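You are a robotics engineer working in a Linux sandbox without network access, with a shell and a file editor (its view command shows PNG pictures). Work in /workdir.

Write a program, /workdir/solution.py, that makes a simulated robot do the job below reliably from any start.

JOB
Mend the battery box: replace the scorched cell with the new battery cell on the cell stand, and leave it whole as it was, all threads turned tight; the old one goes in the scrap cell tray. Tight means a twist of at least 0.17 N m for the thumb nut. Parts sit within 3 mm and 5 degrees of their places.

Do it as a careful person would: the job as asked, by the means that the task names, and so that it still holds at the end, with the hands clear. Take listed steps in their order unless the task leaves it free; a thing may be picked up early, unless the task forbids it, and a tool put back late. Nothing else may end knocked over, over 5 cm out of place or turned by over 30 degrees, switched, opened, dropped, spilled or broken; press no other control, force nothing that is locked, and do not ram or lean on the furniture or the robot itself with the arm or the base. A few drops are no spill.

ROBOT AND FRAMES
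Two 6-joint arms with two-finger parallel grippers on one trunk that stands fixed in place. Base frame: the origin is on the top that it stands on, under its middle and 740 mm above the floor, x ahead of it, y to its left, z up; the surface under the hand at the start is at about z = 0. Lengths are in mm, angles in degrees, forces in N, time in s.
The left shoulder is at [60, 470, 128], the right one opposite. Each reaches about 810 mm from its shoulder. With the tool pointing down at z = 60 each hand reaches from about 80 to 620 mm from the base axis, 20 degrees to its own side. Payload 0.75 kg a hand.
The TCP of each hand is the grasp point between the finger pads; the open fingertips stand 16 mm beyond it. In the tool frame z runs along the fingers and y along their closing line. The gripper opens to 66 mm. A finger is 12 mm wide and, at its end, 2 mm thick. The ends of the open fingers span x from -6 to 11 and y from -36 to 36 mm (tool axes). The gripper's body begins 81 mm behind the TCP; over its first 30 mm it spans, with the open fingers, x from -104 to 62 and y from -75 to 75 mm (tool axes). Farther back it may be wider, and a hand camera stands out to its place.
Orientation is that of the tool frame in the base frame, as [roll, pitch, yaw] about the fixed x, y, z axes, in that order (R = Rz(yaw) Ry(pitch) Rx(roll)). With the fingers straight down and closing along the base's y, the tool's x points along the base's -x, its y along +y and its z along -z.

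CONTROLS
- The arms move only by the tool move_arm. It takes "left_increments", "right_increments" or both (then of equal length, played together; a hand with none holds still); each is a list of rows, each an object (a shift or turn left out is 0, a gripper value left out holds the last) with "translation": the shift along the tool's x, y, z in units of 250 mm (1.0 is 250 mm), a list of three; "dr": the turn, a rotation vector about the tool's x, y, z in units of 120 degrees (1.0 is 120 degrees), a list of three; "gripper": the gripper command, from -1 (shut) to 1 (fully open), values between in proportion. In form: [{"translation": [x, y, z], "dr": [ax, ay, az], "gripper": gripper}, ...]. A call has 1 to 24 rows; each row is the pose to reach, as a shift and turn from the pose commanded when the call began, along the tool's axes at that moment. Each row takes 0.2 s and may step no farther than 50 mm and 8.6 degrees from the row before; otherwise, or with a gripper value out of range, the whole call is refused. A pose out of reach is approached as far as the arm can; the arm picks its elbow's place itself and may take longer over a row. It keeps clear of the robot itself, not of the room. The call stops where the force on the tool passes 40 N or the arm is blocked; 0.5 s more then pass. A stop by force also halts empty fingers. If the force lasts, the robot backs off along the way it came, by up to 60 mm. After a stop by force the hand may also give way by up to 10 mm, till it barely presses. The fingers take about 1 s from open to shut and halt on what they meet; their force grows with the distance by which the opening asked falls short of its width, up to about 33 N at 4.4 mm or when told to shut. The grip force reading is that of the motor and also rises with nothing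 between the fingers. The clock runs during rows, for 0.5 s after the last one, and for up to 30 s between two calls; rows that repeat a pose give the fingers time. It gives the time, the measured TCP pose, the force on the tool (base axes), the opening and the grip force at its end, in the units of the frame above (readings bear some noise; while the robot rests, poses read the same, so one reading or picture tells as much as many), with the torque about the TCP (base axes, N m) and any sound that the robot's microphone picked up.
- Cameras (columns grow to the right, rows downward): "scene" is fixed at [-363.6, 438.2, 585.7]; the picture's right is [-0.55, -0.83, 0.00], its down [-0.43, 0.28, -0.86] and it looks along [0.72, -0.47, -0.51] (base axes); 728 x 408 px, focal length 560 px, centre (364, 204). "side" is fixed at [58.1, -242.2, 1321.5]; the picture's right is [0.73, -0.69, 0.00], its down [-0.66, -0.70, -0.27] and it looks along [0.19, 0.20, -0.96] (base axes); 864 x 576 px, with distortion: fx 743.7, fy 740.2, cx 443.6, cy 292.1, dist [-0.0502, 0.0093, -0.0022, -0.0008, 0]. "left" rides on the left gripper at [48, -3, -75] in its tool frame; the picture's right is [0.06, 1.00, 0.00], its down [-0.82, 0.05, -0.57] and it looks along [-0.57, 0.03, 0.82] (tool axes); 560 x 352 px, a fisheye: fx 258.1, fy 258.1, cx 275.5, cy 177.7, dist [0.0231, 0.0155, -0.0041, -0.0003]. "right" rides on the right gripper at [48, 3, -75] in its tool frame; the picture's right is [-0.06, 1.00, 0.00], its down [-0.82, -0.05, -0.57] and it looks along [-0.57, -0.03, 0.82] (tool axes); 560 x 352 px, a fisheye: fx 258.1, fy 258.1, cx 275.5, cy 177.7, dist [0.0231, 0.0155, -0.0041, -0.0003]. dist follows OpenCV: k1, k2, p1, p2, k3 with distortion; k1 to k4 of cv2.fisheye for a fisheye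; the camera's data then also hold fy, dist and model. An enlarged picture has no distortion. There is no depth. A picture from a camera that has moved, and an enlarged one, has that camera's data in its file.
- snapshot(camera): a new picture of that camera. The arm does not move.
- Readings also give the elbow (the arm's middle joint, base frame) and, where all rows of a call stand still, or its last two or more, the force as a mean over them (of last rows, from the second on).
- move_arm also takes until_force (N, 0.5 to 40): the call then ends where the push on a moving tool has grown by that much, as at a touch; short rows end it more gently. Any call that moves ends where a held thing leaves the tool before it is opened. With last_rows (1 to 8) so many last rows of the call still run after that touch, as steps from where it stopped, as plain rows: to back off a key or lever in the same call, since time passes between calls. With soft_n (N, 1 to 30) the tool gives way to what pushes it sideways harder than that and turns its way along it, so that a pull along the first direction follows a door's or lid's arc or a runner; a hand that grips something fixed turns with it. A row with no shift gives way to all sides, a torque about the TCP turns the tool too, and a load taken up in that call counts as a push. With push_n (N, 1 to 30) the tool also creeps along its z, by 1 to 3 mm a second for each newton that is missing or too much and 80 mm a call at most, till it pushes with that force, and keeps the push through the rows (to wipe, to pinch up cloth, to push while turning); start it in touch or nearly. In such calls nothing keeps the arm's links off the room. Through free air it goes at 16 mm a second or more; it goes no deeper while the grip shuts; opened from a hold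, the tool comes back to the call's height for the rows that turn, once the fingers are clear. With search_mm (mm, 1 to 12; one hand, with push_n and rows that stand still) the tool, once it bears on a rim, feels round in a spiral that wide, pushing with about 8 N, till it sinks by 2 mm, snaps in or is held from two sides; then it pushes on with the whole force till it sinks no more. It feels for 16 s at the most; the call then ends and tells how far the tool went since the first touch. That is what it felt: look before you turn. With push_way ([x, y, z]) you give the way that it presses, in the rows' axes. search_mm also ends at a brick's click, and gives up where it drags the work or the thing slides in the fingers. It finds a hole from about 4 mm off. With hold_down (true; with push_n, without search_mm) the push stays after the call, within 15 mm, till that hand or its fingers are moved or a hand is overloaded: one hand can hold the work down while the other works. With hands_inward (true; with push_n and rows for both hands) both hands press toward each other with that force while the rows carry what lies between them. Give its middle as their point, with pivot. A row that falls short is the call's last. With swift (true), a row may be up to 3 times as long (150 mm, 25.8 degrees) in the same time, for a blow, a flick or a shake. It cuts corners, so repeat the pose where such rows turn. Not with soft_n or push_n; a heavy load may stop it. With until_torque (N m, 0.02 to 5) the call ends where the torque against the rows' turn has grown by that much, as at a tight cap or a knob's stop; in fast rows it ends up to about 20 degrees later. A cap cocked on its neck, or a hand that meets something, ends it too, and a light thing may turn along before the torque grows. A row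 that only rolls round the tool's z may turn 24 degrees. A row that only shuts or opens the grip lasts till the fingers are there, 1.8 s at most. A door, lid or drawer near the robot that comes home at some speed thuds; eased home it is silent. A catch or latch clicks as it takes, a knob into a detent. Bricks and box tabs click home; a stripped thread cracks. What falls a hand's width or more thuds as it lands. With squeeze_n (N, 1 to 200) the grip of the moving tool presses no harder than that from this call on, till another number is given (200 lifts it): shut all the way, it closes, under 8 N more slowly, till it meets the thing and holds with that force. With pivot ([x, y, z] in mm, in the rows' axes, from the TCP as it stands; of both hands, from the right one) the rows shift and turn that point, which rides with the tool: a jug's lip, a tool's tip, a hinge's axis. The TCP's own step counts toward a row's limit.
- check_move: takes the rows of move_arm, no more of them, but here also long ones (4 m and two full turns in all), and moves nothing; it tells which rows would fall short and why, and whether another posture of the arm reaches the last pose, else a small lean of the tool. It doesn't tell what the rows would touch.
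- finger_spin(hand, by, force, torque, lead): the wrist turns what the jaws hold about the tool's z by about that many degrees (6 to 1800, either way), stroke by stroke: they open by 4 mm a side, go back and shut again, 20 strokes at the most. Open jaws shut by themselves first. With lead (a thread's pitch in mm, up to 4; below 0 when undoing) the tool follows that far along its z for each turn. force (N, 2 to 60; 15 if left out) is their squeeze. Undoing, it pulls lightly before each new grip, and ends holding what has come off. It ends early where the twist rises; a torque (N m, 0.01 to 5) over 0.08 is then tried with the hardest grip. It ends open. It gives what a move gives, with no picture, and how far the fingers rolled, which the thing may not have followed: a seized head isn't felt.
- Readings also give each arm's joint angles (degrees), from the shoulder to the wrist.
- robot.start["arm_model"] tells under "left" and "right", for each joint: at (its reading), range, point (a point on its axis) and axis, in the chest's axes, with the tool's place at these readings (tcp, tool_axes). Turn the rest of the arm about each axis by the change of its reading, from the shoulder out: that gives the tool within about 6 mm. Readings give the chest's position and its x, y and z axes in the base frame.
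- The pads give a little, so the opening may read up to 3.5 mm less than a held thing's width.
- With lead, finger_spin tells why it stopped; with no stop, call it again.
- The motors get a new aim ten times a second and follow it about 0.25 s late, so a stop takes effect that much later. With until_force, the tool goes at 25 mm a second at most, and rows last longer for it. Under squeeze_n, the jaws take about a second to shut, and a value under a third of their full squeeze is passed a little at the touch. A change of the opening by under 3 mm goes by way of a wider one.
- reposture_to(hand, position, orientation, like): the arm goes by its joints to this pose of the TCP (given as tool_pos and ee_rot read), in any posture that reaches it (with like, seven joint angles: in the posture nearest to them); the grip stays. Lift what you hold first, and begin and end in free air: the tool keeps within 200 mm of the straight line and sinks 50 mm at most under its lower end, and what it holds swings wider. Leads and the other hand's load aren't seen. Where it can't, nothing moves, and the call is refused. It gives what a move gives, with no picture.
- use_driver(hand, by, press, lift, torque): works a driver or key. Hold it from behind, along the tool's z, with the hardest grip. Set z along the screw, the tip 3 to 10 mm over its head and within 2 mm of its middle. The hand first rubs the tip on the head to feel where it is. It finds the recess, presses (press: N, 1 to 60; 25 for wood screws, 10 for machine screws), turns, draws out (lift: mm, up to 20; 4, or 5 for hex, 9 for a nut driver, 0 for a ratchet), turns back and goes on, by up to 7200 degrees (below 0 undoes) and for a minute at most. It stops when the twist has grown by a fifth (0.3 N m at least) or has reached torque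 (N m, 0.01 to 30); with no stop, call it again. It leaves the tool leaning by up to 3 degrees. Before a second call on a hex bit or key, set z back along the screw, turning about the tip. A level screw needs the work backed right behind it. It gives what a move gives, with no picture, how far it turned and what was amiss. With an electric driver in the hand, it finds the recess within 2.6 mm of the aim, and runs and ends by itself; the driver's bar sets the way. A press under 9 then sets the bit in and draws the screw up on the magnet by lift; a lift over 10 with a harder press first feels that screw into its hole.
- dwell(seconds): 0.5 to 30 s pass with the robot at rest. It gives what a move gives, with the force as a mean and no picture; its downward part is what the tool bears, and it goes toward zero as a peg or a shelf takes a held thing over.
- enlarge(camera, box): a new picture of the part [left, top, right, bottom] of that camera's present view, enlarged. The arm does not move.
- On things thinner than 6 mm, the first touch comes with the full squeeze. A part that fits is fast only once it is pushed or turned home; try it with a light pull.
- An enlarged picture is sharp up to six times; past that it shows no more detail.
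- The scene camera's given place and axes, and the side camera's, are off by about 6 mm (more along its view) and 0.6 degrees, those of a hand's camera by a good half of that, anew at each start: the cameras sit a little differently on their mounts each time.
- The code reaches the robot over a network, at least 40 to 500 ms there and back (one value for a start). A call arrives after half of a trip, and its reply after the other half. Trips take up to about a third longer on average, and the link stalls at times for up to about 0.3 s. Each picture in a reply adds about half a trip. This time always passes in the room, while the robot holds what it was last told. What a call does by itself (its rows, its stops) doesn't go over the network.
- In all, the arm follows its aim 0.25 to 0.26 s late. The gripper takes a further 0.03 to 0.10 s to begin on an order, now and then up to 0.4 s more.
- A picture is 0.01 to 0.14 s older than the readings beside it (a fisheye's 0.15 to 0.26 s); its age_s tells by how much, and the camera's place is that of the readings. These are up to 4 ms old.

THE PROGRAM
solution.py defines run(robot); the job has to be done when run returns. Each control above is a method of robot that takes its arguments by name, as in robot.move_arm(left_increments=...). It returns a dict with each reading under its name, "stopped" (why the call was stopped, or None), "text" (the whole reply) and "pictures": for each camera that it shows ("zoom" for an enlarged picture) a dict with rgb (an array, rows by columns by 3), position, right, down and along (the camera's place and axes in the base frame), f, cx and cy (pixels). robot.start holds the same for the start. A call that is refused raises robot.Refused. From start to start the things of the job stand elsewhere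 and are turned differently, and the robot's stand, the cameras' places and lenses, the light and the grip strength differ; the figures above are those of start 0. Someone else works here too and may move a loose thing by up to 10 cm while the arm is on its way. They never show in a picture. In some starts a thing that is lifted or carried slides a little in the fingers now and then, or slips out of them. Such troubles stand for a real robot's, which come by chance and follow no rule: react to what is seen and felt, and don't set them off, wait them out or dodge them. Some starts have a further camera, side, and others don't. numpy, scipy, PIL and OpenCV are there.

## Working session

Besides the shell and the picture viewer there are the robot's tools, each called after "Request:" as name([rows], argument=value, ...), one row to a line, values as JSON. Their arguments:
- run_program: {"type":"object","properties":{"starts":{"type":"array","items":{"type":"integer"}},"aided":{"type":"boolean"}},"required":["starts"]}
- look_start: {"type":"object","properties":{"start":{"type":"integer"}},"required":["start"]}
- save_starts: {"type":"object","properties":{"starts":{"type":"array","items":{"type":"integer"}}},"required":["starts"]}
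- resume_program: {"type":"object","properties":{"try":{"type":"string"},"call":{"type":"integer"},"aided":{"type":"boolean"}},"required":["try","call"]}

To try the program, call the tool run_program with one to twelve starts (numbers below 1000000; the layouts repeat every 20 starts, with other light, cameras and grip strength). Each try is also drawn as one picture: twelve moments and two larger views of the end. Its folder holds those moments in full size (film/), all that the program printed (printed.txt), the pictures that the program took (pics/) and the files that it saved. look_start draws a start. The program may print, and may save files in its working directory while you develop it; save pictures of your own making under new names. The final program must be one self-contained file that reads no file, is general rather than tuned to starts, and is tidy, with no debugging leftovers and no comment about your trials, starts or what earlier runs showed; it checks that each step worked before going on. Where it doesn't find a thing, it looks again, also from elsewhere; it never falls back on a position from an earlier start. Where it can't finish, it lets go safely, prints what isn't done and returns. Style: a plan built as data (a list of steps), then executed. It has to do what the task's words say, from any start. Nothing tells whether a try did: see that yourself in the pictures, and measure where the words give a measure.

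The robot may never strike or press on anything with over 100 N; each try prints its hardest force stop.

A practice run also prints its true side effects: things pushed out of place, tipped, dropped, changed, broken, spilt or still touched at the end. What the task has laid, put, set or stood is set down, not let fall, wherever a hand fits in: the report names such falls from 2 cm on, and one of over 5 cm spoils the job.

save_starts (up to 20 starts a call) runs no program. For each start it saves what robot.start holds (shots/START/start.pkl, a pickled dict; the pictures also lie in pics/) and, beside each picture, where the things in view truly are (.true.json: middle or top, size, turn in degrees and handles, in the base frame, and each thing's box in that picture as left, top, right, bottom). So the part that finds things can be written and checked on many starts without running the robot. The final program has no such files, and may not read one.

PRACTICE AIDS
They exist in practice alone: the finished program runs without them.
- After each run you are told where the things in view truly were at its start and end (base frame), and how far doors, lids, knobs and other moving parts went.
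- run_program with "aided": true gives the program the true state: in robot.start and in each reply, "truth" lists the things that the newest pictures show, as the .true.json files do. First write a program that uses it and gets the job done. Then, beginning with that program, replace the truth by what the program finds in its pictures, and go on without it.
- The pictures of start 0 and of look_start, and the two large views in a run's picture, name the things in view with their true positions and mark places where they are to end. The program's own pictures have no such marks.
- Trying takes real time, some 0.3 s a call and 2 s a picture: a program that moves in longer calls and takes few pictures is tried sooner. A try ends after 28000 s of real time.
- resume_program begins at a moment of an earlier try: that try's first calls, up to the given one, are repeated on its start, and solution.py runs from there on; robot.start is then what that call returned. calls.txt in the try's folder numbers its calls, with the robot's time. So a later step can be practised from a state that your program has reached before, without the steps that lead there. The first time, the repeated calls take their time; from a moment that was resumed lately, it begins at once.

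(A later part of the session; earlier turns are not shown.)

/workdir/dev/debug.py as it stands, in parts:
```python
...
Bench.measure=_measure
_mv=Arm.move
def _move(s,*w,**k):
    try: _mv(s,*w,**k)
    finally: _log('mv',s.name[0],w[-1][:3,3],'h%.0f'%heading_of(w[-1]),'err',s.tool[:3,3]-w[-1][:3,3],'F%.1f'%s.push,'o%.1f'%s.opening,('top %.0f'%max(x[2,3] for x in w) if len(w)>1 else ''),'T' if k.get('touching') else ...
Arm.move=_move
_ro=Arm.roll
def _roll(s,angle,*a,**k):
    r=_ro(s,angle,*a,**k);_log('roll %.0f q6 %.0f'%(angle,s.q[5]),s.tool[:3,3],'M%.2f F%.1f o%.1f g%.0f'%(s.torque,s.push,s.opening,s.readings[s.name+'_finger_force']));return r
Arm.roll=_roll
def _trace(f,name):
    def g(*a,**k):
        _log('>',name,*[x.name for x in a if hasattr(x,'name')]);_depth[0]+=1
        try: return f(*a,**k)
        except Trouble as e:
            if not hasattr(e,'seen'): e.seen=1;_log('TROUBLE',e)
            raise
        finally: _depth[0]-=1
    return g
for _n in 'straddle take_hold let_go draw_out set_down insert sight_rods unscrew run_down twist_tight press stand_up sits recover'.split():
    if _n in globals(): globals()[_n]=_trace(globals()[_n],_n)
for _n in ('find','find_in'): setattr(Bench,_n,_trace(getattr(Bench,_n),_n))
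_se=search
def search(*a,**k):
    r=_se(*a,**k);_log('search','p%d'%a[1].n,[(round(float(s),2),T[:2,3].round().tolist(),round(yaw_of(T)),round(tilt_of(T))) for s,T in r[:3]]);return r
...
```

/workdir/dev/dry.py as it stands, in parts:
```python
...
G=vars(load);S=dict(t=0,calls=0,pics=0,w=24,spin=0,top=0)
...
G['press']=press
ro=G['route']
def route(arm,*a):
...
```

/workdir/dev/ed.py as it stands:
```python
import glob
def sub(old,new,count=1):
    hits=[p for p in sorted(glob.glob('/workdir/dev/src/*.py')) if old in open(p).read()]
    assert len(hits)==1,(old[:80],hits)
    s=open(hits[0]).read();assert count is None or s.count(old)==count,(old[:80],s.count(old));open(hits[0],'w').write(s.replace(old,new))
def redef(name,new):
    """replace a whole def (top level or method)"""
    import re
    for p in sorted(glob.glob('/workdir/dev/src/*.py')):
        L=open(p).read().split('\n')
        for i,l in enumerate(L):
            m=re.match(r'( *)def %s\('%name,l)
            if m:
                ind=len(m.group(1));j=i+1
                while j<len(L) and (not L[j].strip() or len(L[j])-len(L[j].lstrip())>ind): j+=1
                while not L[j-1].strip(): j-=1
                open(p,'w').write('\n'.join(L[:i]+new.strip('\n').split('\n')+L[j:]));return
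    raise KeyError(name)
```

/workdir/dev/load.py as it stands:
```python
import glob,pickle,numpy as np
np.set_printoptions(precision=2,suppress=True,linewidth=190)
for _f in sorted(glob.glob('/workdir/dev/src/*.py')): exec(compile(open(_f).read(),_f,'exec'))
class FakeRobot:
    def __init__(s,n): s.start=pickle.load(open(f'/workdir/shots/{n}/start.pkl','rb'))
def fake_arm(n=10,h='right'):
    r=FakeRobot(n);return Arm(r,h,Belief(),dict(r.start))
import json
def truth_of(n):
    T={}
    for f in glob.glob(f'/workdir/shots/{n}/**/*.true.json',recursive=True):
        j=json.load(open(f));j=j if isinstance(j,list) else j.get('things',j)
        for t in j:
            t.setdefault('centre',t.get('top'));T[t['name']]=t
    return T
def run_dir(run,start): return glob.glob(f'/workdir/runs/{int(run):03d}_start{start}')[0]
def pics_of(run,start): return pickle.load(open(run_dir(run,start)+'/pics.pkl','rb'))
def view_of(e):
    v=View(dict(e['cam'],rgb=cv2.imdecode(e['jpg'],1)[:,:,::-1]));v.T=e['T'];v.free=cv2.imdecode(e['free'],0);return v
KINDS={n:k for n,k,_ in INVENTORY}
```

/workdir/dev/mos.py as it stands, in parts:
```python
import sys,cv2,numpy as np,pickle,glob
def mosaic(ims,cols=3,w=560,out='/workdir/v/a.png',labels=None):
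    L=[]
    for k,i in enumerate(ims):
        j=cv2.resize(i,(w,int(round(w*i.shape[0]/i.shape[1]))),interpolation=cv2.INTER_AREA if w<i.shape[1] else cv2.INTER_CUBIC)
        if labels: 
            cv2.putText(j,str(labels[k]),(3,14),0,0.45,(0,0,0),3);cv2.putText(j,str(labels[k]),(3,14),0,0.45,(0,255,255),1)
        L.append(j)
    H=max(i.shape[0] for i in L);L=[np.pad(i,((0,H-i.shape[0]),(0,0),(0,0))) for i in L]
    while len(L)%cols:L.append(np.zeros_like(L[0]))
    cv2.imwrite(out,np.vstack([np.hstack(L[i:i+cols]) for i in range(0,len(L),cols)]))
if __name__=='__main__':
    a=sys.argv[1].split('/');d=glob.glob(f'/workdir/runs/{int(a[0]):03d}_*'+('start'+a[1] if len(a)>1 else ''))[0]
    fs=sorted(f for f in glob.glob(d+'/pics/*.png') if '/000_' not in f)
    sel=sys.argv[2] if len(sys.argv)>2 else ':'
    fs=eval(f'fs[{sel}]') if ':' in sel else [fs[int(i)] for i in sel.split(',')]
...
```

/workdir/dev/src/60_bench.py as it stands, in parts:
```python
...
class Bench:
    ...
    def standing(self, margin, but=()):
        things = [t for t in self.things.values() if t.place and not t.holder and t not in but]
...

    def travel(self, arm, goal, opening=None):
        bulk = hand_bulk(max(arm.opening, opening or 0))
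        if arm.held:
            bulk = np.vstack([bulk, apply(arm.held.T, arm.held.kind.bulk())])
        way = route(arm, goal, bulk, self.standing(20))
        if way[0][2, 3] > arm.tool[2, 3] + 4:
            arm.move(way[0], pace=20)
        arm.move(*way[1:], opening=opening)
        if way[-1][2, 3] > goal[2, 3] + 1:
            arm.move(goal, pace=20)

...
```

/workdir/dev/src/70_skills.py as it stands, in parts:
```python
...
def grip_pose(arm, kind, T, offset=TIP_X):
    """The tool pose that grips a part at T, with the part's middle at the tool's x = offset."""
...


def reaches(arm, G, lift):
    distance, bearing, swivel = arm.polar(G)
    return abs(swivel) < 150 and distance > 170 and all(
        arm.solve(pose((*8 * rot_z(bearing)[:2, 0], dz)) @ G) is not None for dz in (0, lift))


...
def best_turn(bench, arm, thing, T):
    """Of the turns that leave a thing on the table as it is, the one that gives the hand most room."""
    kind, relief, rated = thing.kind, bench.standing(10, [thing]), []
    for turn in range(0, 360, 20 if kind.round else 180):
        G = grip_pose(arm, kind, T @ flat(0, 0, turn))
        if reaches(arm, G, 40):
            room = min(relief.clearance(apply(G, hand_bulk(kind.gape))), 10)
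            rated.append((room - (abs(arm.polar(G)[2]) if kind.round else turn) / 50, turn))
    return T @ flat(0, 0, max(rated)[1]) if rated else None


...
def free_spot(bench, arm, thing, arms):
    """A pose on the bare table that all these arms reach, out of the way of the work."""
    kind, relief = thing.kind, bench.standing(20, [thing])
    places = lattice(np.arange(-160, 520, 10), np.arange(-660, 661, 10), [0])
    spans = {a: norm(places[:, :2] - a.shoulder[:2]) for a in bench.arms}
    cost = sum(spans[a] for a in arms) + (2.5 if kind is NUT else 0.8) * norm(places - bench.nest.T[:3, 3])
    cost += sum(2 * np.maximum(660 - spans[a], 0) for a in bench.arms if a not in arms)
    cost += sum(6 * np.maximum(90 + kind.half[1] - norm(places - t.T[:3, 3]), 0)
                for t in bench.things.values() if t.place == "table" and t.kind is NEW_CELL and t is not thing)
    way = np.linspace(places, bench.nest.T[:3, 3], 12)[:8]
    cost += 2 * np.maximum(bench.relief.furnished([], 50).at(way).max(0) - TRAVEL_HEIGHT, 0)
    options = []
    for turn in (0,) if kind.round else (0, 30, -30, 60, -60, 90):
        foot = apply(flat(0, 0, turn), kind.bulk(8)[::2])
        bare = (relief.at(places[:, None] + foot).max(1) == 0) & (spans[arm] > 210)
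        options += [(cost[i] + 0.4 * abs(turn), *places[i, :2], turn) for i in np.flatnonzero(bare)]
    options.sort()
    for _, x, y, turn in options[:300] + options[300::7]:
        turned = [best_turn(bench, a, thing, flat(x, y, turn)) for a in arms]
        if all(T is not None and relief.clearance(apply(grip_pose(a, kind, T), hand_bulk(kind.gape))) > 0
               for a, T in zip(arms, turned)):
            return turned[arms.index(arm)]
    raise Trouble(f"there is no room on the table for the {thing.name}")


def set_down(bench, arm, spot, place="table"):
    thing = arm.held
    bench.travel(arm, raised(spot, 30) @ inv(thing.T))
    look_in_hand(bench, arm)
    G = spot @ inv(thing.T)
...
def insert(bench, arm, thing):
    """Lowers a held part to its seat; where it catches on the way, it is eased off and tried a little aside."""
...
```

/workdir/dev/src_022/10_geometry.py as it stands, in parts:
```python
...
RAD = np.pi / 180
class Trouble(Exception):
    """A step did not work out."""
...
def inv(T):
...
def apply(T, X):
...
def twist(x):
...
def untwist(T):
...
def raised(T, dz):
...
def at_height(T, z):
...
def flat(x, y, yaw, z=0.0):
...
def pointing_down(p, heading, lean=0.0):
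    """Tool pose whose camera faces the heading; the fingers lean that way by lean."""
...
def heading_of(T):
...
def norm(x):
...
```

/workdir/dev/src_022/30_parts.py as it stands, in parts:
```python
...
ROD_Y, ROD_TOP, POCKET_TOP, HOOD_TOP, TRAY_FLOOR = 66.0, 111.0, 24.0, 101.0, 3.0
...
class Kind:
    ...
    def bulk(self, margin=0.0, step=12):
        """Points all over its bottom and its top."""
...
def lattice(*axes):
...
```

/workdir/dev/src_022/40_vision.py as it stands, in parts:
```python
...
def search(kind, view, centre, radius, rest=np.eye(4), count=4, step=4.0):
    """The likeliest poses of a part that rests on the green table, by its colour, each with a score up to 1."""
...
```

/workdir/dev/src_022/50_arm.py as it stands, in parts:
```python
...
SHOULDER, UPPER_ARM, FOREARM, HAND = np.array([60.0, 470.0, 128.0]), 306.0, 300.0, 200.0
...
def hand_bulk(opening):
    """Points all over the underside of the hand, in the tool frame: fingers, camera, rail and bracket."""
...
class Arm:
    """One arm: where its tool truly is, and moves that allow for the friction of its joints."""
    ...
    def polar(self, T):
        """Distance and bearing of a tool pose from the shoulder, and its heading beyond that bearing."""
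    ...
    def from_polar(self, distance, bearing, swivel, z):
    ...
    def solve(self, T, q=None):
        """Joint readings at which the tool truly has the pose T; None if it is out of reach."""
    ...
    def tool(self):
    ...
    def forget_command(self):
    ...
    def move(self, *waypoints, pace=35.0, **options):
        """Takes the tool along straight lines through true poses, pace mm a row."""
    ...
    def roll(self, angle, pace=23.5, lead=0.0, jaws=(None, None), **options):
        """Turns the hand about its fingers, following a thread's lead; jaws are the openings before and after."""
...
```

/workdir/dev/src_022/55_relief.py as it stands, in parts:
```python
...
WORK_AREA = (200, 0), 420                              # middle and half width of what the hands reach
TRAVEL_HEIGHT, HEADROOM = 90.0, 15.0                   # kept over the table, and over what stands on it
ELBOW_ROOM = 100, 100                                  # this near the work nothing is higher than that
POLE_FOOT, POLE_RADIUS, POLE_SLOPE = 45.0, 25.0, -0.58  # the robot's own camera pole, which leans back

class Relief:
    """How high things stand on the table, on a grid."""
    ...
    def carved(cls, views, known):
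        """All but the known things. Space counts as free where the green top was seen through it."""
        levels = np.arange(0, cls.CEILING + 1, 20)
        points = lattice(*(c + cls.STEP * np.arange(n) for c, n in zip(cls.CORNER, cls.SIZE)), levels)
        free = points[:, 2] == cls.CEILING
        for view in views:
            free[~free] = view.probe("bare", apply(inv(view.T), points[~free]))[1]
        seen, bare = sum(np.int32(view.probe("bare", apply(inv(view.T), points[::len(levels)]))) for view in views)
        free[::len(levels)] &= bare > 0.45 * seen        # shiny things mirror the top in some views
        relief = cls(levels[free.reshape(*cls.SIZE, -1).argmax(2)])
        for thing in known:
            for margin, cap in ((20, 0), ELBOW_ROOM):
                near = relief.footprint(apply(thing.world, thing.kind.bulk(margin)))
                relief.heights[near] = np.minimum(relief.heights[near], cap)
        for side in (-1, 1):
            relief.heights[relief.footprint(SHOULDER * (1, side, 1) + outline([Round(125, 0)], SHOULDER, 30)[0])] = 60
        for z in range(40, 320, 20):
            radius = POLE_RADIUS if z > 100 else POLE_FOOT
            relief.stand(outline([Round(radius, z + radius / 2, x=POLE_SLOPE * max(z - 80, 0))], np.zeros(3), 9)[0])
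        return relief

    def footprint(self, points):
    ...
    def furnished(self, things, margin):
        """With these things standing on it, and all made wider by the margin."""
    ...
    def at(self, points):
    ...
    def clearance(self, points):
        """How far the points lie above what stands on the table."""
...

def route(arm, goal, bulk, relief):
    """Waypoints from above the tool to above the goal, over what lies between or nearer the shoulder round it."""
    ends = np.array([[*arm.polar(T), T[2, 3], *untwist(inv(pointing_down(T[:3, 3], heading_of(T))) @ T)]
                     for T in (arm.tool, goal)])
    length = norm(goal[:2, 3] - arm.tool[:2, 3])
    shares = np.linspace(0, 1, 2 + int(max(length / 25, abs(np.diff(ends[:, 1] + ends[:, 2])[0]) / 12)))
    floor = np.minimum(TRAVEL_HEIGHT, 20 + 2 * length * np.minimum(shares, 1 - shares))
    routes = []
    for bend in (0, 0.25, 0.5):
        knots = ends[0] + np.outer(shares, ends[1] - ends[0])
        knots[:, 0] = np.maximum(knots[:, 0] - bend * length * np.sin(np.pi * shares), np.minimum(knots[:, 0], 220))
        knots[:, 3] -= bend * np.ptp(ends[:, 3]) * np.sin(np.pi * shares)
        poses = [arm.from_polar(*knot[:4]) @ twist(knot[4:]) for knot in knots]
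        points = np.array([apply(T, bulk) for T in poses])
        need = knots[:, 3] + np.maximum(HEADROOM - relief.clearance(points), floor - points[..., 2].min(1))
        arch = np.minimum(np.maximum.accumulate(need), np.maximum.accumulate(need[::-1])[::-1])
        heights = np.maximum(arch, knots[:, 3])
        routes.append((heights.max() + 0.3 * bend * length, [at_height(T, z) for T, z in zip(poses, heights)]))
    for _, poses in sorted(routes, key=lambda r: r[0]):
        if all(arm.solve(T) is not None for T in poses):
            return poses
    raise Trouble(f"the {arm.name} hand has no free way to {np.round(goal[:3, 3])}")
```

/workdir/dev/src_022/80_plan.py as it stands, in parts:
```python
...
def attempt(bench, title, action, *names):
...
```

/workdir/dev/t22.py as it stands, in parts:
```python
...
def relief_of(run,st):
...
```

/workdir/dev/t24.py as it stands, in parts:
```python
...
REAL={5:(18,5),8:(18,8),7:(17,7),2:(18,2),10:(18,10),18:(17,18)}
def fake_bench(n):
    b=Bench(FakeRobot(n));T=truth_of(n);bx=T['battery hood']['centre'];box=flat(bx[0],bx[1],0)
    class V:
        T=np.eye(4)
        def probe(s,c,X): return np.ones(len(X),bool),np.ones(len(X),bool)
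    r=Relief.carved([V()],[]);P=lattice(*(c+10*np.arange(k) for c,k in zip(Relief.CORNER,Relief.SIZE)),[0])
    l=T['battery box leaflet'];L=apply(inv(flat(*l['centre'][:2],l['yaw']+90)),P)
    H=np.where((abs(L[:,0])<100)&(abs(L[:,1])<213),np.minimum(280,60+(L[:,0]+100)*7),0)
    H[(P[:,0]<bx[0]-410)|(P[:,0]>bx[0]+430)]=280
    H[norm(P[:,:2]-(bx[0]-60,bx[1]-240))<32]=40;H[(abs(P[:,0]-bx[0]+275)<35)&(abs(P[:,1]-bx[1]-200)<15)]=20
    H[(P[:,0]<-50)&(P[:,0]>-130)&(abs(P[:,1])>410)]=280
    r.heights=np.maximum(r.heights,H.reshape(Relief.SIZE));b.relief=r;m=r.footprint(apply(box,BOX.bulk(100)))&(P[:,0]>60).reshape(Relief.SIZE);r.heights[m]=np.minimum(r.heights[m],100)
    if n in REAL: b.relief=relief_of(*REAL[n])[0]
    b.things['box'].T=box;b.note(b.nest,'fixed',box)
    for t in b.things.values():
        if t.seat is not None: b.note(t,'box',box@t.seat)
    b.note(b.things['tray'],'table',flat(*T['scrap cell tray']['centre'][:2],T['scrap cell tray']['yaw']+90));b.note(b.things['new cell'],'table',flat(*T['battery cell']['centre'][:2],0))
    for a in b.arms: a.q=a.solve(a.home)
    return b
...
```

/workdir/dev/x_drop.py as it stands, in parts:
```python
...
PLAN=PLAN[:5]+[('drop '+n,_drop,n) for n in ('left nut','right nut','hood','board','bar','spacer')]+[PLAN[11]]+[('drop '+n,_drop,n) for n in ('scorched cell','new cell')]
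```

```bash
cd /workdir/dev; cat > rest.py <<'EOF'
import re,sys,glob,numpy as np,collections
R=collections.defaultdict(list)
for f in sorted(glob.glob(f'/workdir/runs/{int(sys.argv[1]):03d}_*/log.txt')):
    for l in open(f):
        m=re.search(r'REST (.*?) \[(.*?)\] (.*)',l)
        if m:
            p=np.array(m[2].split(),float);t=eval(m[3])
            R[m[1].split()[-1]].append('%s:h%d '%(f.split('start')[1][:-8],p[2])+('gone' if not t else 't%d z%d d%d'%(t['tilt'],t['centre'][2],np.linalg.norm(p[:2]-t['centre'][:2]))))
for k,v in R.items(): print(k,' | '.join(v))
EOF
python3 rest.py 23
```

```text
nut 120:h126 t90 z12 d14 | 120:h65 t180 z8 d20 | 121:h126 t180 z8 d101 | 121:h73 t180 z8 d157 | 122:h93 t90 z12 d103 | 122:h126 t0 z8 d56 | 123:h126 t180 z8 d64 | 123:h94 t0 z8 d7 | 124:h129 t0 z8 d15 | 124:h126 t0 z8 d78 | 126:h128 t90 z12 d91 | 126:h126 t180 z8 d132 | 128:h126 t50 z11 d10 | 128:h67 t180 z8 d89 | 129:h127 t90 z12 d82 | 129:h92 t90 z12 d51 | 132:h128 t0 z109 d74 | 132:h133 t0 z109 d15 | 137:h132 t0 z109 d52 | 137:h90 t0 z8 d8 | 138:h127 t0 z109 d150 | 138:h112 t180 z8 d86 | 139:h128 t0 z109 d107 | 139:h133 t90 z12 d185
hood 120:h93 t0 z39 d27 | 121:h110 t125 z39 d111 | 122:h92 t90 z37 d99 | 123:h94 t77 z28 d38 | 124:h110 t109 z31 d62 | 126:h128 t78 z28 d120 | 128:h69 t0 z39 d19 | 129:h93 t90 z20 d32 | 132:h94 t0 z39 d28 | 137:h91 t0 z39 d27 | 138:h127 t90 z20 d121 | 139:h93 t0 z39 d21
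board 120:h94 t0 z5 d57 | 121:h92 t0 z5 d39 | 122:h127 t0 z5 d41 | 123:h90 t180 z5 d65 | 124:h92 t180 z5 d31 | 126:h67 t0 z5 d20 | 128:h91 t0 z5 d23 | 129:h109 t20 z9 d9 | 132:h67 t0 z5 d28 | 137:h92 t0 z5 d51 | 138:h128 t16 z23 d43 | 139:h91 t0 z5 d2
bar 120:h97 t164 z8 d43 | 121:h93 t180 z4 d44 | 122:h94 t90 z16 d43 | 123:h94 t90 z12 d48 | 124:h103 t0 z4 d17 | 126:h93 t12 z53 d40 | 128:h93 t0 z4 d34 | 129:h69 t0 z4 d17 | 132:h134 t0 z4 d96 | 137:h67 t0 z4 d19 | 138:h127 t24 z28 d33 | 139:h95 t180 z4 d15
spacer 120:h95 t20 z12 d8 | 121:h93 t0 z6 d24 | 122:h126 t167 z22 d78 | 123:h96 t0 z6 d18 | 124:h94 t7 z8 d24 | 126:h92 t180 z6 d55 | 128:h113 t180 z6 d21 | 129:h91 t0 z6 d18 | 132:h132 t58 z65 d31 | 137:h91 t0 z14 d23 | 138:h93 t171 z8 d15 | 139:h91 gone
cell 120:h94 t90 z9 d210 | 120:h107 t0 z34 d28 | 121:h110 gone | 122:h93 t90 z9 d44 | 122:h87 t90 z9 d35 | 123:h92 t103 z16 d49 | 124:h93 t90 z9 d85 | 124:h62 t90 z9 d42 | 126:h91 t90 z9 d30 | 126:h123 t90 z9 d66 | 128:h91 t0 z34 d32 | 128:h110 t90 z9 d136 | 129:h93 t90 z9 d103 | 129:h127 t90 z9 d43 | 132:h133 t90 z9 d27 | 132:h130 t90 z9 d40 | 137:h113 t90 z11 d57 | 138:h95 t90 z9 d73 | 138:h108 t90 z9 d75 | 139:h91 t90 z21 d66 | 139:h88 t90 z9 d283
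```

```bash
cd /workdir/dev && cat > near.py <<'EOF'
# near.py RUN tagprefix start:name ...
from load import *
from mos import mosaic
import sys
ims=[];lab=[]
for a in sys.argv[3:]:
    st,nm=a.split(':')
    for i,e in enumerate(pics_of(sys.argv[1],st)):
        if e['tag'].startswith(sys.argv[2]) and nm in e['tag']: ims.append(cv2.imdecode(e['jpg'],1));lab.append(f"{st}:{i} {e['tag']}");print(ims[-1].shape,round(e['cam']['f']),end=' ')
mosaic(ims,4,420,labels=lab)
EOF
python3 near.py 23 near 123:board 121:bar 123:bar 126:spacer 128:spacer 129:hood 138:hood 120:nut 122:cell 120:spacer
```

```text
(560, 560, 3) 577 (560, 560, 3) 477 (560, 560, 3) 540 (560, 560, 3) 628 (560, 560, 3) 593 (560, 560, 3) 559 (560, 560, 3) 537 (560, 560, 3) 489 (560, 560, 3) 517 (560, 560, 3) 584 (560, 560, 3) 523 (560, 560, 3) 497 
```

View /workdir/v/a.png

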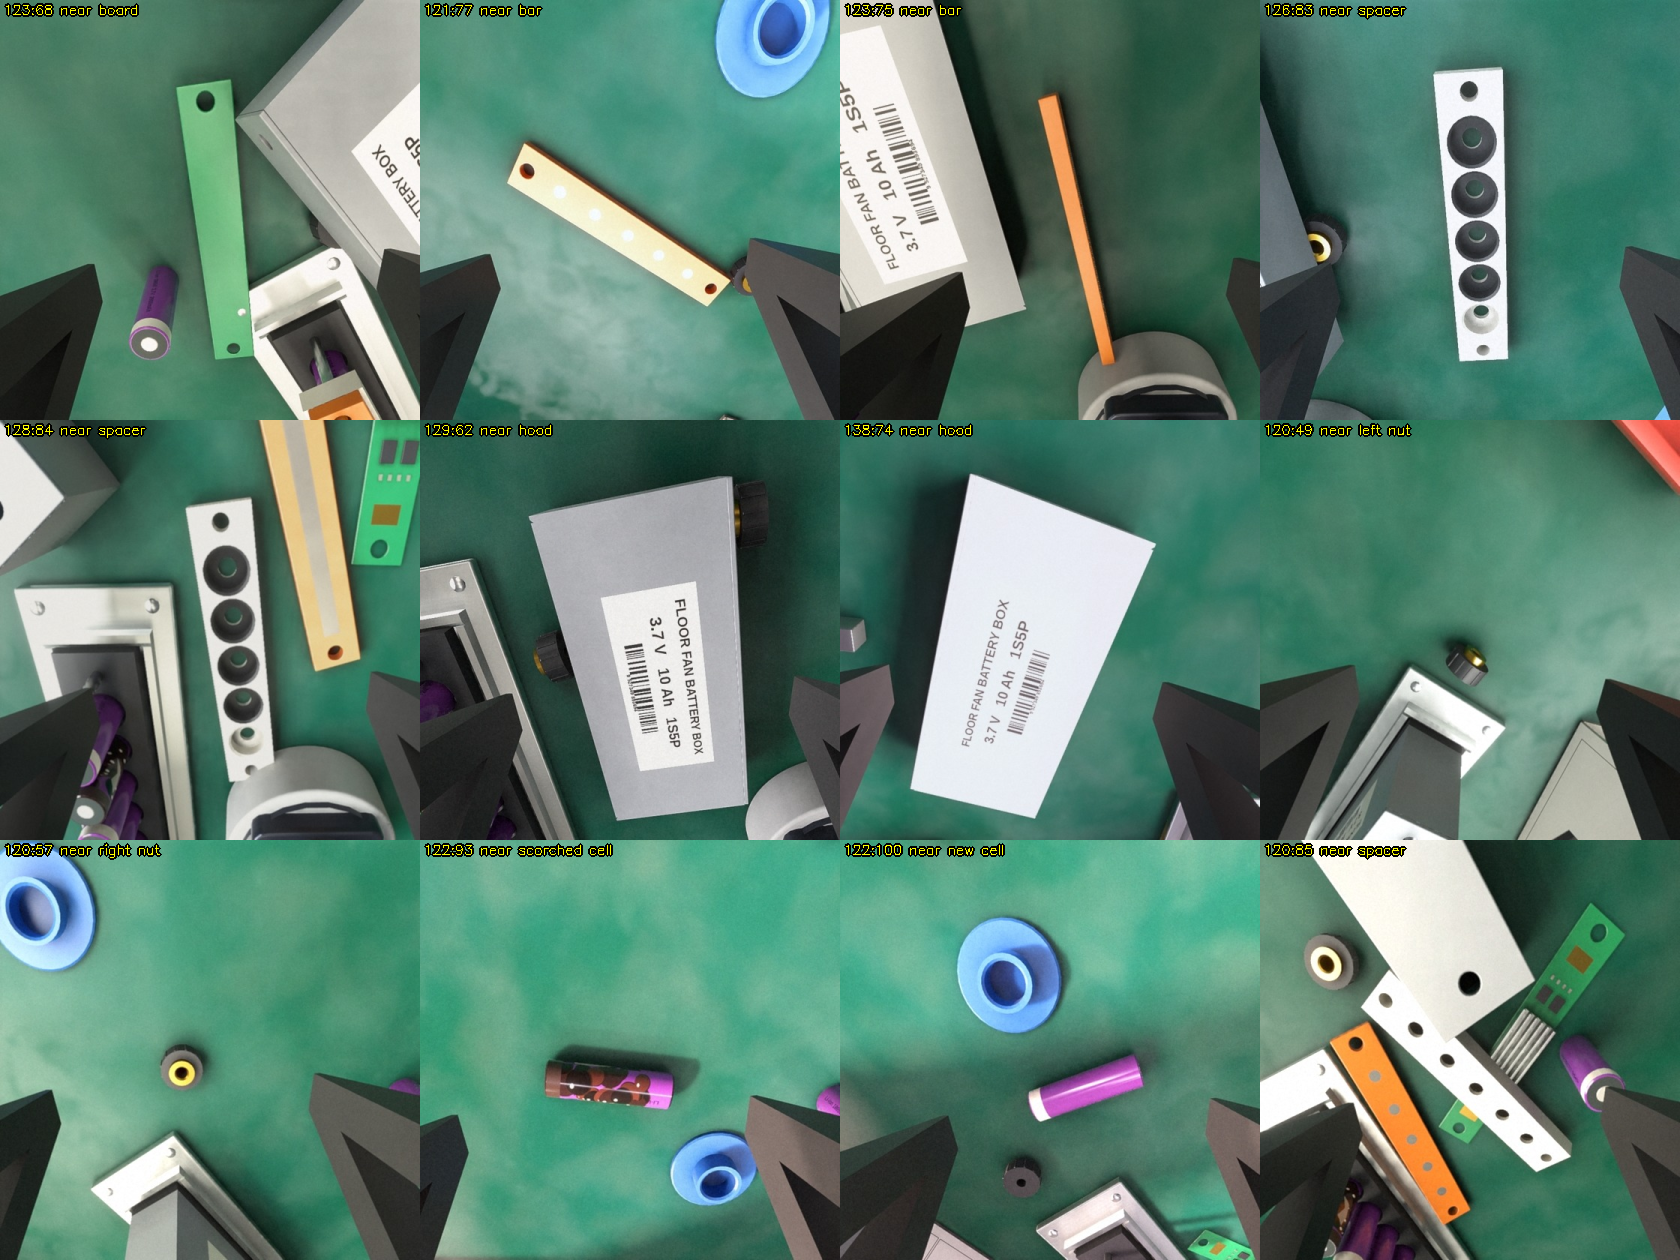

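```bash
cd /workdir/dev && cat > /tmp/e.py <<'EOF'
from ed import *
sub("""TRAVEL_HEIGHT, HEADROOM = 90.0, 15.0                   # kept over the table, and over what stands on it
ELBOW_ROOM = 100, 100                                  # this near the work nothing is higher than that
""","""TRAVEL_HEIGHT, CARRY_HEIGHT = 90.0, 28.0               # kept over the table by the empty hand, and by a part in it
HEADROOM = 15.0                                        # kept over what stands on the table
ELBOW_ROOM, ELBOW_SLOPE = 100, 2.8                     # near the work, things are no higher than this or lean away
""")
sub("""        for thing in known:
            for margin, cap in ((20, 0), ELBOW_ROOM):
                near = relief.footprint(apply(thing.world, thing.kind.bulk(margin)))
                relief.heights[near] = np.minimum(relief.heights[near], cap)
""","""        under, near = (np.any([relief.footprint(apply(t.world, t.kind.bulk(margin))) for t in known], 0)
                       for margin in (20, ELBOW_ROOM))
        relief.heights[under] = 0
        depth = cls.STEP * (cv2.distanceTransform(np.uint8(relief.heights > 20), cv2.DIST_L2, 5) - 1)
        relief.heights[near] = np.minimum(relief.heights, np.maximum(ELBOW_SLOPE * depth, ELBOW_ROOM))[near]
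""")
redef("route",'''
def route(arm, goal, bulk, relief):
    """Waypoints from above the tool to above the goal, over what lies between or round it. Parts are carried low."""
    level, step, slope = (CARRY_HEIGHT, 14, 3.3) if arm.held else (TRAVEL_HEIGHT, 25, 0.9)
    ends = np.array([[*arm.polar(T), *untwist(inv(pointing_down(T[:3, 3], heading_of(T))) @ T)] for T in (arm.tool, goal)])
    length = norm(goal[:2, 3] - arm.tool[:2, 3])
    shares = np.linspace(0, 1, 2 + int(max(length / step, abs(np.diff(ends[:, 1] + ends[:, 2])[0]) / 12)))
    floor = np.minimum(level, 20 + 2 * length * np.minimum(shares, 1 - shares))
    routes = []
    for bend in (0, 0.25, 0.5, -0.2):
        knots = ends[0] + np.outer(shares, ends[1] - ends[0])
        knots[:, 0] = np.maximum(knots[:, 0] - bend * length * np.sin(np.pi * shares), np.minimum(knots[:, 0], 220))
        poses = [arm.from_polar(*knot[:3], 0) @ twist(knot[3:]) for knot in knots]
        points = np.array([apply(T, bulk) for T in poses])
        need = np.maximum(HEADROOM - relief.clearance(points), floor - points[..., 2].min(1))
        need[[0, -1]] = np.maximum(need[[0, -1]], (arm.tool[2, 3], goal[2, 3]))
        arch = np.minimum(np.maximum.accumulate(need), np.maximum.accumulate(need[::-1])[::-1])
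        heights = (arch - slope * length * abs(shares - shares[:, None])).max(1)
        routes.append((heights.mean() + 0.2 * abs(bend) * length, [at_height(T, z) for T, z in zip(poses, heights)]))
    for _, poses in sorted(routes, key=lambda r: r[0]):
        if all(arm.solve(T) is not None for T in poses):
            return poses
    raise Trouble(f"the {arm.name} hand has no free way to {np.round(goal[:3, 3])}")
''')
sub("""        arm.move(*way[1:], opening=opening)
""","""        arm.move(*way[1:], pace=16 if arm.held else 35, opening=opening)
""")
EOF
PYTHONPATH=. python3 /tmp/e.py; time python3 dry.py 2>&1 | tail -40; ls ../runs/022_start110/film
```

```text
3 True t 1319 845 111 top 0
  high bar 295 [160. -87.] [ 268. -503.]
  high new cell 157 [ 224. -234.] [ 160. -109.]
  high bar 295 [ 268. -503.] [ 118. -121.]
4 True t 1347 849 111 top 0
  high spacer 295 [210. -87.] [ 250. -557.]
  high spacer 295 [ 250. -556.] [ 161. -121.]
5 True t 1331 847 111 top 0
  high spacer 179 [210. -87.] [ 340. -347.]
6 True t 1299 840 111 top 0
  high bar 194 [160. -87.] [ 230. -597.]
  high bar 194 [ 230. -596.] [ 118. -121.]
  high board 193 [ 268. -447.] [ 118. -121.]
7 True t 1360 851 111 top 0
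8 True t 1290 815 106 top 0
9 True t 1312 844 111 top 0
  high right nut 199 [ 209. -107.] [ 269. -189.]
10 True t 1351 850 111 top 0
  high board 228 [210. -87.] [ 268. -463.]
  high spacer 197 [210. -87.] [ 312. -527.]
  high spacer 203 [ 312. -527.] [ 161. -122.]
  high board 203 [ 268. -463.] [ 168. -121.]
11 True t 1372 857 111 top 0
put the scorched cell in the scrap tray: the left hand has no free way to [203. -90. 111.]
12 False t 543 328 39 top 0
13 True t 1328 846 111 top 0
14 True t 1327 845 111 top 0
15 True t 1333 848 111 top 0
  high board 263 [210. -87.] [ 250. -557.]
  high bar 295 [210. -87.] [ 152. -657.]
  high bar 295 [ 152. -657.] [ 168. -121.]
  high board 263 [ 250. -556.] [ 168. -121.]
16 True t 1365 849 111 top 0
  high bar 295 [210. -87.] [ 240. -577.]
  high spacer 270 [210. -87.] [ 278. -457.]
  high spacer 270 [ 278. -457.] [ 161. -121.]
  high bar 295 [ 240. -576.] [ 168. -121.]
17 True t 1358 851 111 top 0
18 True t 1277 809 106 top 0
19 True t 1317 846 111 top 0
00_0s.png
01_47s.png
02_86s.png
03_144s.png
04_235s.png
05_331s.png
06_510s.png
07_668s.png
08_824s.png
09_1015s.png
10_1196s.png
11_1466s.png
real	2m32.608s
user	2m36.345s
sys	0m0.788s
```

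```bash
cd /workdir/dev && cat > /tmp/e.py <<'EOF'
from ed import *
redef("route",'''
def route(arm, goal, bulk, relief):
    """The cheapest way from above the tool to above the goal, as its cost and its waypoints. Height is costly."""
    level, step, slope = (CARRY_HEIGHT, 14, 3.3) if arm.held else (TRAVEL_HEIGHT, 22, 1.5)
    ends = np.array([[*arm.polar(T), *untwist(inv(pointing_down(T[:3, 3], heading_of(T))) @ T)] for T in (arm.tool, goal)])
    length = norm(goal[:2, 3] - arm.tool[:2, 3])
    shares = np.linspace(0, 1, 2 + int(max(length / step, abs(np.diff(ends[:, 1] + ends[:, 2])[0]) / 10)))
    detours = lattice(np.roll(np.arange(-14, 6), -14) * step, np.roll(np.arange(-7, 8), -7) * 9)
    floors = np.minimum(level, 20 + 2 * length * np.minimum(shares, 1 - shares))
    stages, cost = [], np.where(detours.any(1), np.inf, 0)
    for knot, floor in zip(ends[0] + np.outer(shares, ends[1] - ends[0]), floors):
        distance, heading = knot[0] + detours[:, 0], knot[1] + knot[2] + detours[:, 1]
        place = complex(*arm.shoulder[:2]) + distance * np.exp(1j * RAD * knot[1])
        x, y, z = apply(pointing_down((0, 0, 0), 0) @ twist(knot[3:]), bulk).T
        points = place[:, None] + np.exp(1j * RAD * heading)[:, None] * (x + 1j * y)
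        top = np.sqrt(np.maximum((UPPER_ARM + FOREARM - 12) ** 2 - distance ** 2, 0)) + SHOULDER[2] - HAND
        need = HEADROOM - relief.clearance(np.stack([points.real, points.imag, z + 0 * points.real], -1))
        need = np.maximum(need, np.minimum(floor - z.min(), np.maximum(top, 20 - z.min())))
        price = 1 + (np.maximum(need + z.min() - level, 0) / 50) ** 2 + np.maximum(need - top, 0) + np.maximum(200 - distance, 0)
        came_from = None
        if stages:
            gaps = np.hypot(abs(place[:, None] - stages[-1][0]), 1.2 * (heading[:, None] - stages[-1][1]))
            costs = np.where(gaps < 2.3 * step, gaps * price[:, None] + cost, np.inf)
            came_from, cost = costs.argmin(1), costs.min(1)
        stages.append((place, heading, need, twist(knot[3:]), came_from))
    poses, i = [], 0
    for place, heading, need, lean, came_from in stages[::-1]:
        poses.insert(0, pointing_down((place[i].real, place[i].imag, need[i]), heading[i]) @ lean)
        i = i if came_from is None else came_from[i]
    path = np.array(poses)[:, :3, 3]
    path[[0, -1], 2] = np.maximum(path[[0, -1], 2], (arm.tool[2, 3], goal[2, 3]))
    along = np.r_[0, np.cumsum(norm(np.diff(path[:, :2], axis=0)))]
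    arch = np.minimum(np.maximum.accumulate(path[:, 2]), np.maximum.accumulate(path[::-1, 2])[::-1])
    heights = (arch - slope * abs(along - along[:, None])).max(1)
    return cost[0], [at_height(T, z) for T, z in zip(poses, heights)]
''')
redef("travel",'''
    def route(self, arm, goal, opening=None):
        bulk = hand_bulk(max(arm.opening, opening or 0))
        if arm.held:
            bulk = np.vstack([bulk, apply(arm.held.T, arm.held.kind.bulk())])
        return route(arm, goal, bulk, self.standing(20))

    def travel(self, arm, goal, opening=None):
        _, way = self.route(arm, goal, opening)
        if way[0][2, 3] > arm.tool[2, 3] + 4:
            arm.move(way[0], pace=20)
        arm.move(*way[1:], pace=17 if arm.held else 35, opening=opening)
        if way[-1][2, 3] > goal[2, 3] + 1:
            arm.move(goal, pace=20)
''')
sub("return abs(swivel) < 150 and distance > 170 and all(","return abs(swivel) < 150 and distance > 150 and all(")
sub("        if reaches(arm, G, 40):","        if reaches(arm, G, kind.height - kind.grip + 32):")
sub("""    way = np.linspace(places, bench.nest.T[:3, 3], 12)[:8]
    cost += 2 * np.maximum(bench.relief.furnished([], 50).at(way).max(0) - TRAVEL_HEIGHT, 0)
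    options = []
""","""    options, rated = [], []
""")
sub("cost = sum(spans[a] for a in arms) + ","cost = sum(abs(spans[a] - 270) for a in arms) + ")
sub("""    options.sort()
    for _, x, y, turn in options[:300] + options[300::7]:
        turned = [best_turn(bench, a, thing, flat(x, y, turn)) for a in arms]
        if all(T is not None and relief.clearance(apply(grip_pose(a, kind, T), hand_bulk(kind.gape))) > 0
               for a, T in zip(arms, turned)):
            return turned[arms.index(arm)]
    raise Trouble(f"there is no room on the table for the {thing.name}")
""","""    options.sort()
    for cost, x, y, turn in options[:200] + options[200::5]:
        if len(rated) > 12 or any(norm(T[:2, 3] - (x, y)) < 50 for _, T in rated):
            continue
        turned = [best_turn(bench, a, thing, flat(x, y, turn)) for a in arms]
        if all(T is not None and relief.clearance(apply(grip_pose(a, kind, T), hand_bulk(kind.gape))) > 0
               for a, T in zip(arms, turned)):
            spot = turned[arms.index(arm)]
            rated.append((cost + 0.4 * bench.route(arm, raised(spot, CARRY_HEIGHT) @ inv(thing.T))[0], spot))
    if not rated:
        raise Trouble(f"there is no room on the table for the {thing.name}")
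    return min(rated, key=lambda r: r[0])[1]
""")
sub("bare = (relief.at(places[:, None] + foot).max(1) == 0) & (spans[arm] > 210)","bare = (relief.at(places[:, None] + foot).max(1) == 0) & np.all([abs(spans[a] - 400) < 190 for a in arms], 0)")
s=open('dry.py').read()
s=s[:s.index("ro=G['route']")]+'''mv=Arm.move
def move(arm,*w,**k):
    if arm.held and len(w)>1:
        S['ways'].append(np.array([(T@arm.held.T)[:3,3] for T in w]));S['len']+=norm(np.diff(S['ways'][-1],axis=0)).sum()
        if (h:=S['ways'][-1][:,2].max())>150: print('  high',arm.held.name,round(h),w[0][:2,3].round(),w[-1][:2,3].round())
    return mv(arm,*w,**k)
Arm.move=move
ims=[]
if __name__=='__main__':
  for n in (map(int,sys.argv[1].split(',')) if len(sys.argv)>1 else range(20)):
    S.update(t=0,calls=0,pics=0,spin=0,top=0,ways=[],len=0);b=fake_bench(n);b.robot.Refused=Refused;t0=time.time()
    for nm in('left nut','right nut'): b.things[nm].T=at_height(b.things[nm].T,HOOD_TOP)
    for a in b.arms: a.forget_command()
    G['ATTEMPTS']=1
    try: ok=all(attempt(b,*step) for step in PLAN[5:12]);H=b.standing(0).heights;ok=ok and all(attempt(b,*step) for step in PLAN[12:])
    except Exception: ok=False;traceback.print_exc()
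    print(n,ok,'t %.0f'%S['t'],S['calls'],S['pics'],'len %d cpu %d'%(S['len'],time.time()-t0),flush=True)
    im=cv2.applyColorMap(np.uint8(np.clip(H/280*255,0,255)),cv2.COLORMAP_TURBO);im[H==0]=255;im=cv2.resize(im,None,fx=5,fy=5,interpolation=0)
    for w in S['ways']:
        for p in w: cv2.circle(im,(int((p[1]+755)/2),int((p[0]+305)/2)),2,(0,0,0) if p[2]<45 else (255,0,255),-1)
    ims.append(im[430:50:-1,675:20:-1])
  mosaic(ims,3,600,labels=sys.argv[1].split(',') if len(sys.argv)>1 else list(range(20)))
'''
open('dry.py','w').write(s)
s=open('t24.py').read()
s=s.replace("    if n in REAL: b.relief=relief_of(*REAL[n])[0]","    if n in REAL: b.relief=relief_of(*REAL[n])[0]").replace("r.heights[m]=np.minimum(r.heights[m],100)","r.heights[m]=np.minimum(r.heights,np.maximum(100,2.8*(L[:,0]+100).reshape(Relief.SIZE)))[m]")
open('t24.py','w').write(s)
EOF
PYTHONPATH=. python3 /tmp/e.py; cat t22.py | head -30; time python3 dry.py 4,5,7,12,16,17,2,8,18 2>&1 | tail -40
```

```text
from load import *
from mos import mosaic
ims=[];lab=[]
class Th: pass
def relief_of(run,st):
    P=pics_of(run,st);V=[view_of(e) for e in P[2:] if e['cam'].get('model')=='fisheye'][:16]
    S=pickle.load(open(run_dir(run,st)+'/states.pkl','rb'));s=S.get('take off the left thumb nut',S['end'])
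    known=[]
    for n in('box','tray','new cell'):
        t=Th();t.kind=KINDS[n];t.world=s['things'][n][0];known.append(t)
    return Relief.carved(V,known),V
def draw(H):
    im=cv2.applyColorMap(np.uint8(np.clip(H/280*255,0,255)),cv2.COLORMAP_TURBO);im[H==0]=255
    im[::10]//=4;im[::10]*=3;im[:,5::10]//=4;im[:,5::10]*=3
    return cv2.resize(im[100:0:-1,140:9:-1],None,fx=4,fy=4,interpolation=0)
def ortho(V):
    l=lattice(np.arange(705,-295,-2.5),np.arange(655,-655,-2.5),[0]);acc=[]
    for v in V:
        X=apply(inv(v.T),l);uv=v.pixels(X);ok=(v.shows(uv)&(X[:,2]>5)).reshape(400,524);c=View.sample(v.rgb,uv.reshape(400,524,2)).astype(np.float32);c[~ok]=np.nan;acc.append(c)
    return np.uint8(np.nan_to_num(np.nanmedian(acc,0)))[:,:,::-1].copy()
if __name__=='__main__':
  import warnings;warnings.simplefilter('ignore')
  for run,st in((18,5),(18,8),(17,7),(18,2),(18,10),(17,18)):
    r,V=relief_of(run,st);ims.append(draw(r.heights));lab.append(st)
    if st in(5,8,7): ims.append(ortho(V));lab.append(st)
  mosaic(ims,3,524,labels=lab)
  high spacer 245 [ 171. -106.] [ 370. -547.]
  high spacer 245 [ 360. -530.] [ 111. -121.]
4 True t 1346 843 111 len 5026 cpu 37
5 True t 1306 837 111 len 3746 cpu 30
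7 True t 1370 847 111 len 5547 cpu 29
12 True t 1293 833 111 len 4275 cpu 32
  high board 193 [ 218. -110.] [ 330. -507.]
  high bar 245 [ 219. -107.] [ 410. -577.]
  high bar 194 [ 387. -555.] [ 168. -121.]
  high board 212 [ 321. -493.] [ 168. -121.]
16 True t 1358 844 111 len 5863 cpu 44
  high board 218 [ 219. -110.] [ 320. -527.]
  high bar 217 [ 219. -106.] [ 420. -617.]
  high bar 219 [ 412. -597.] [ 168. -121.]
  high board 213 [ 312. -512.] [ 168. -121.]
17 True t 1366 845 111 len 5987 cpu 34
2 True t 1350 846 111 len 3821 cpu 24
8 True t 1306 814 106 len 3899 cpu 18
18 True t 1281 805 106 len 3900 cpu 16
real	4m31.974s
user	4m34.896s
sys	0m0.264s
```

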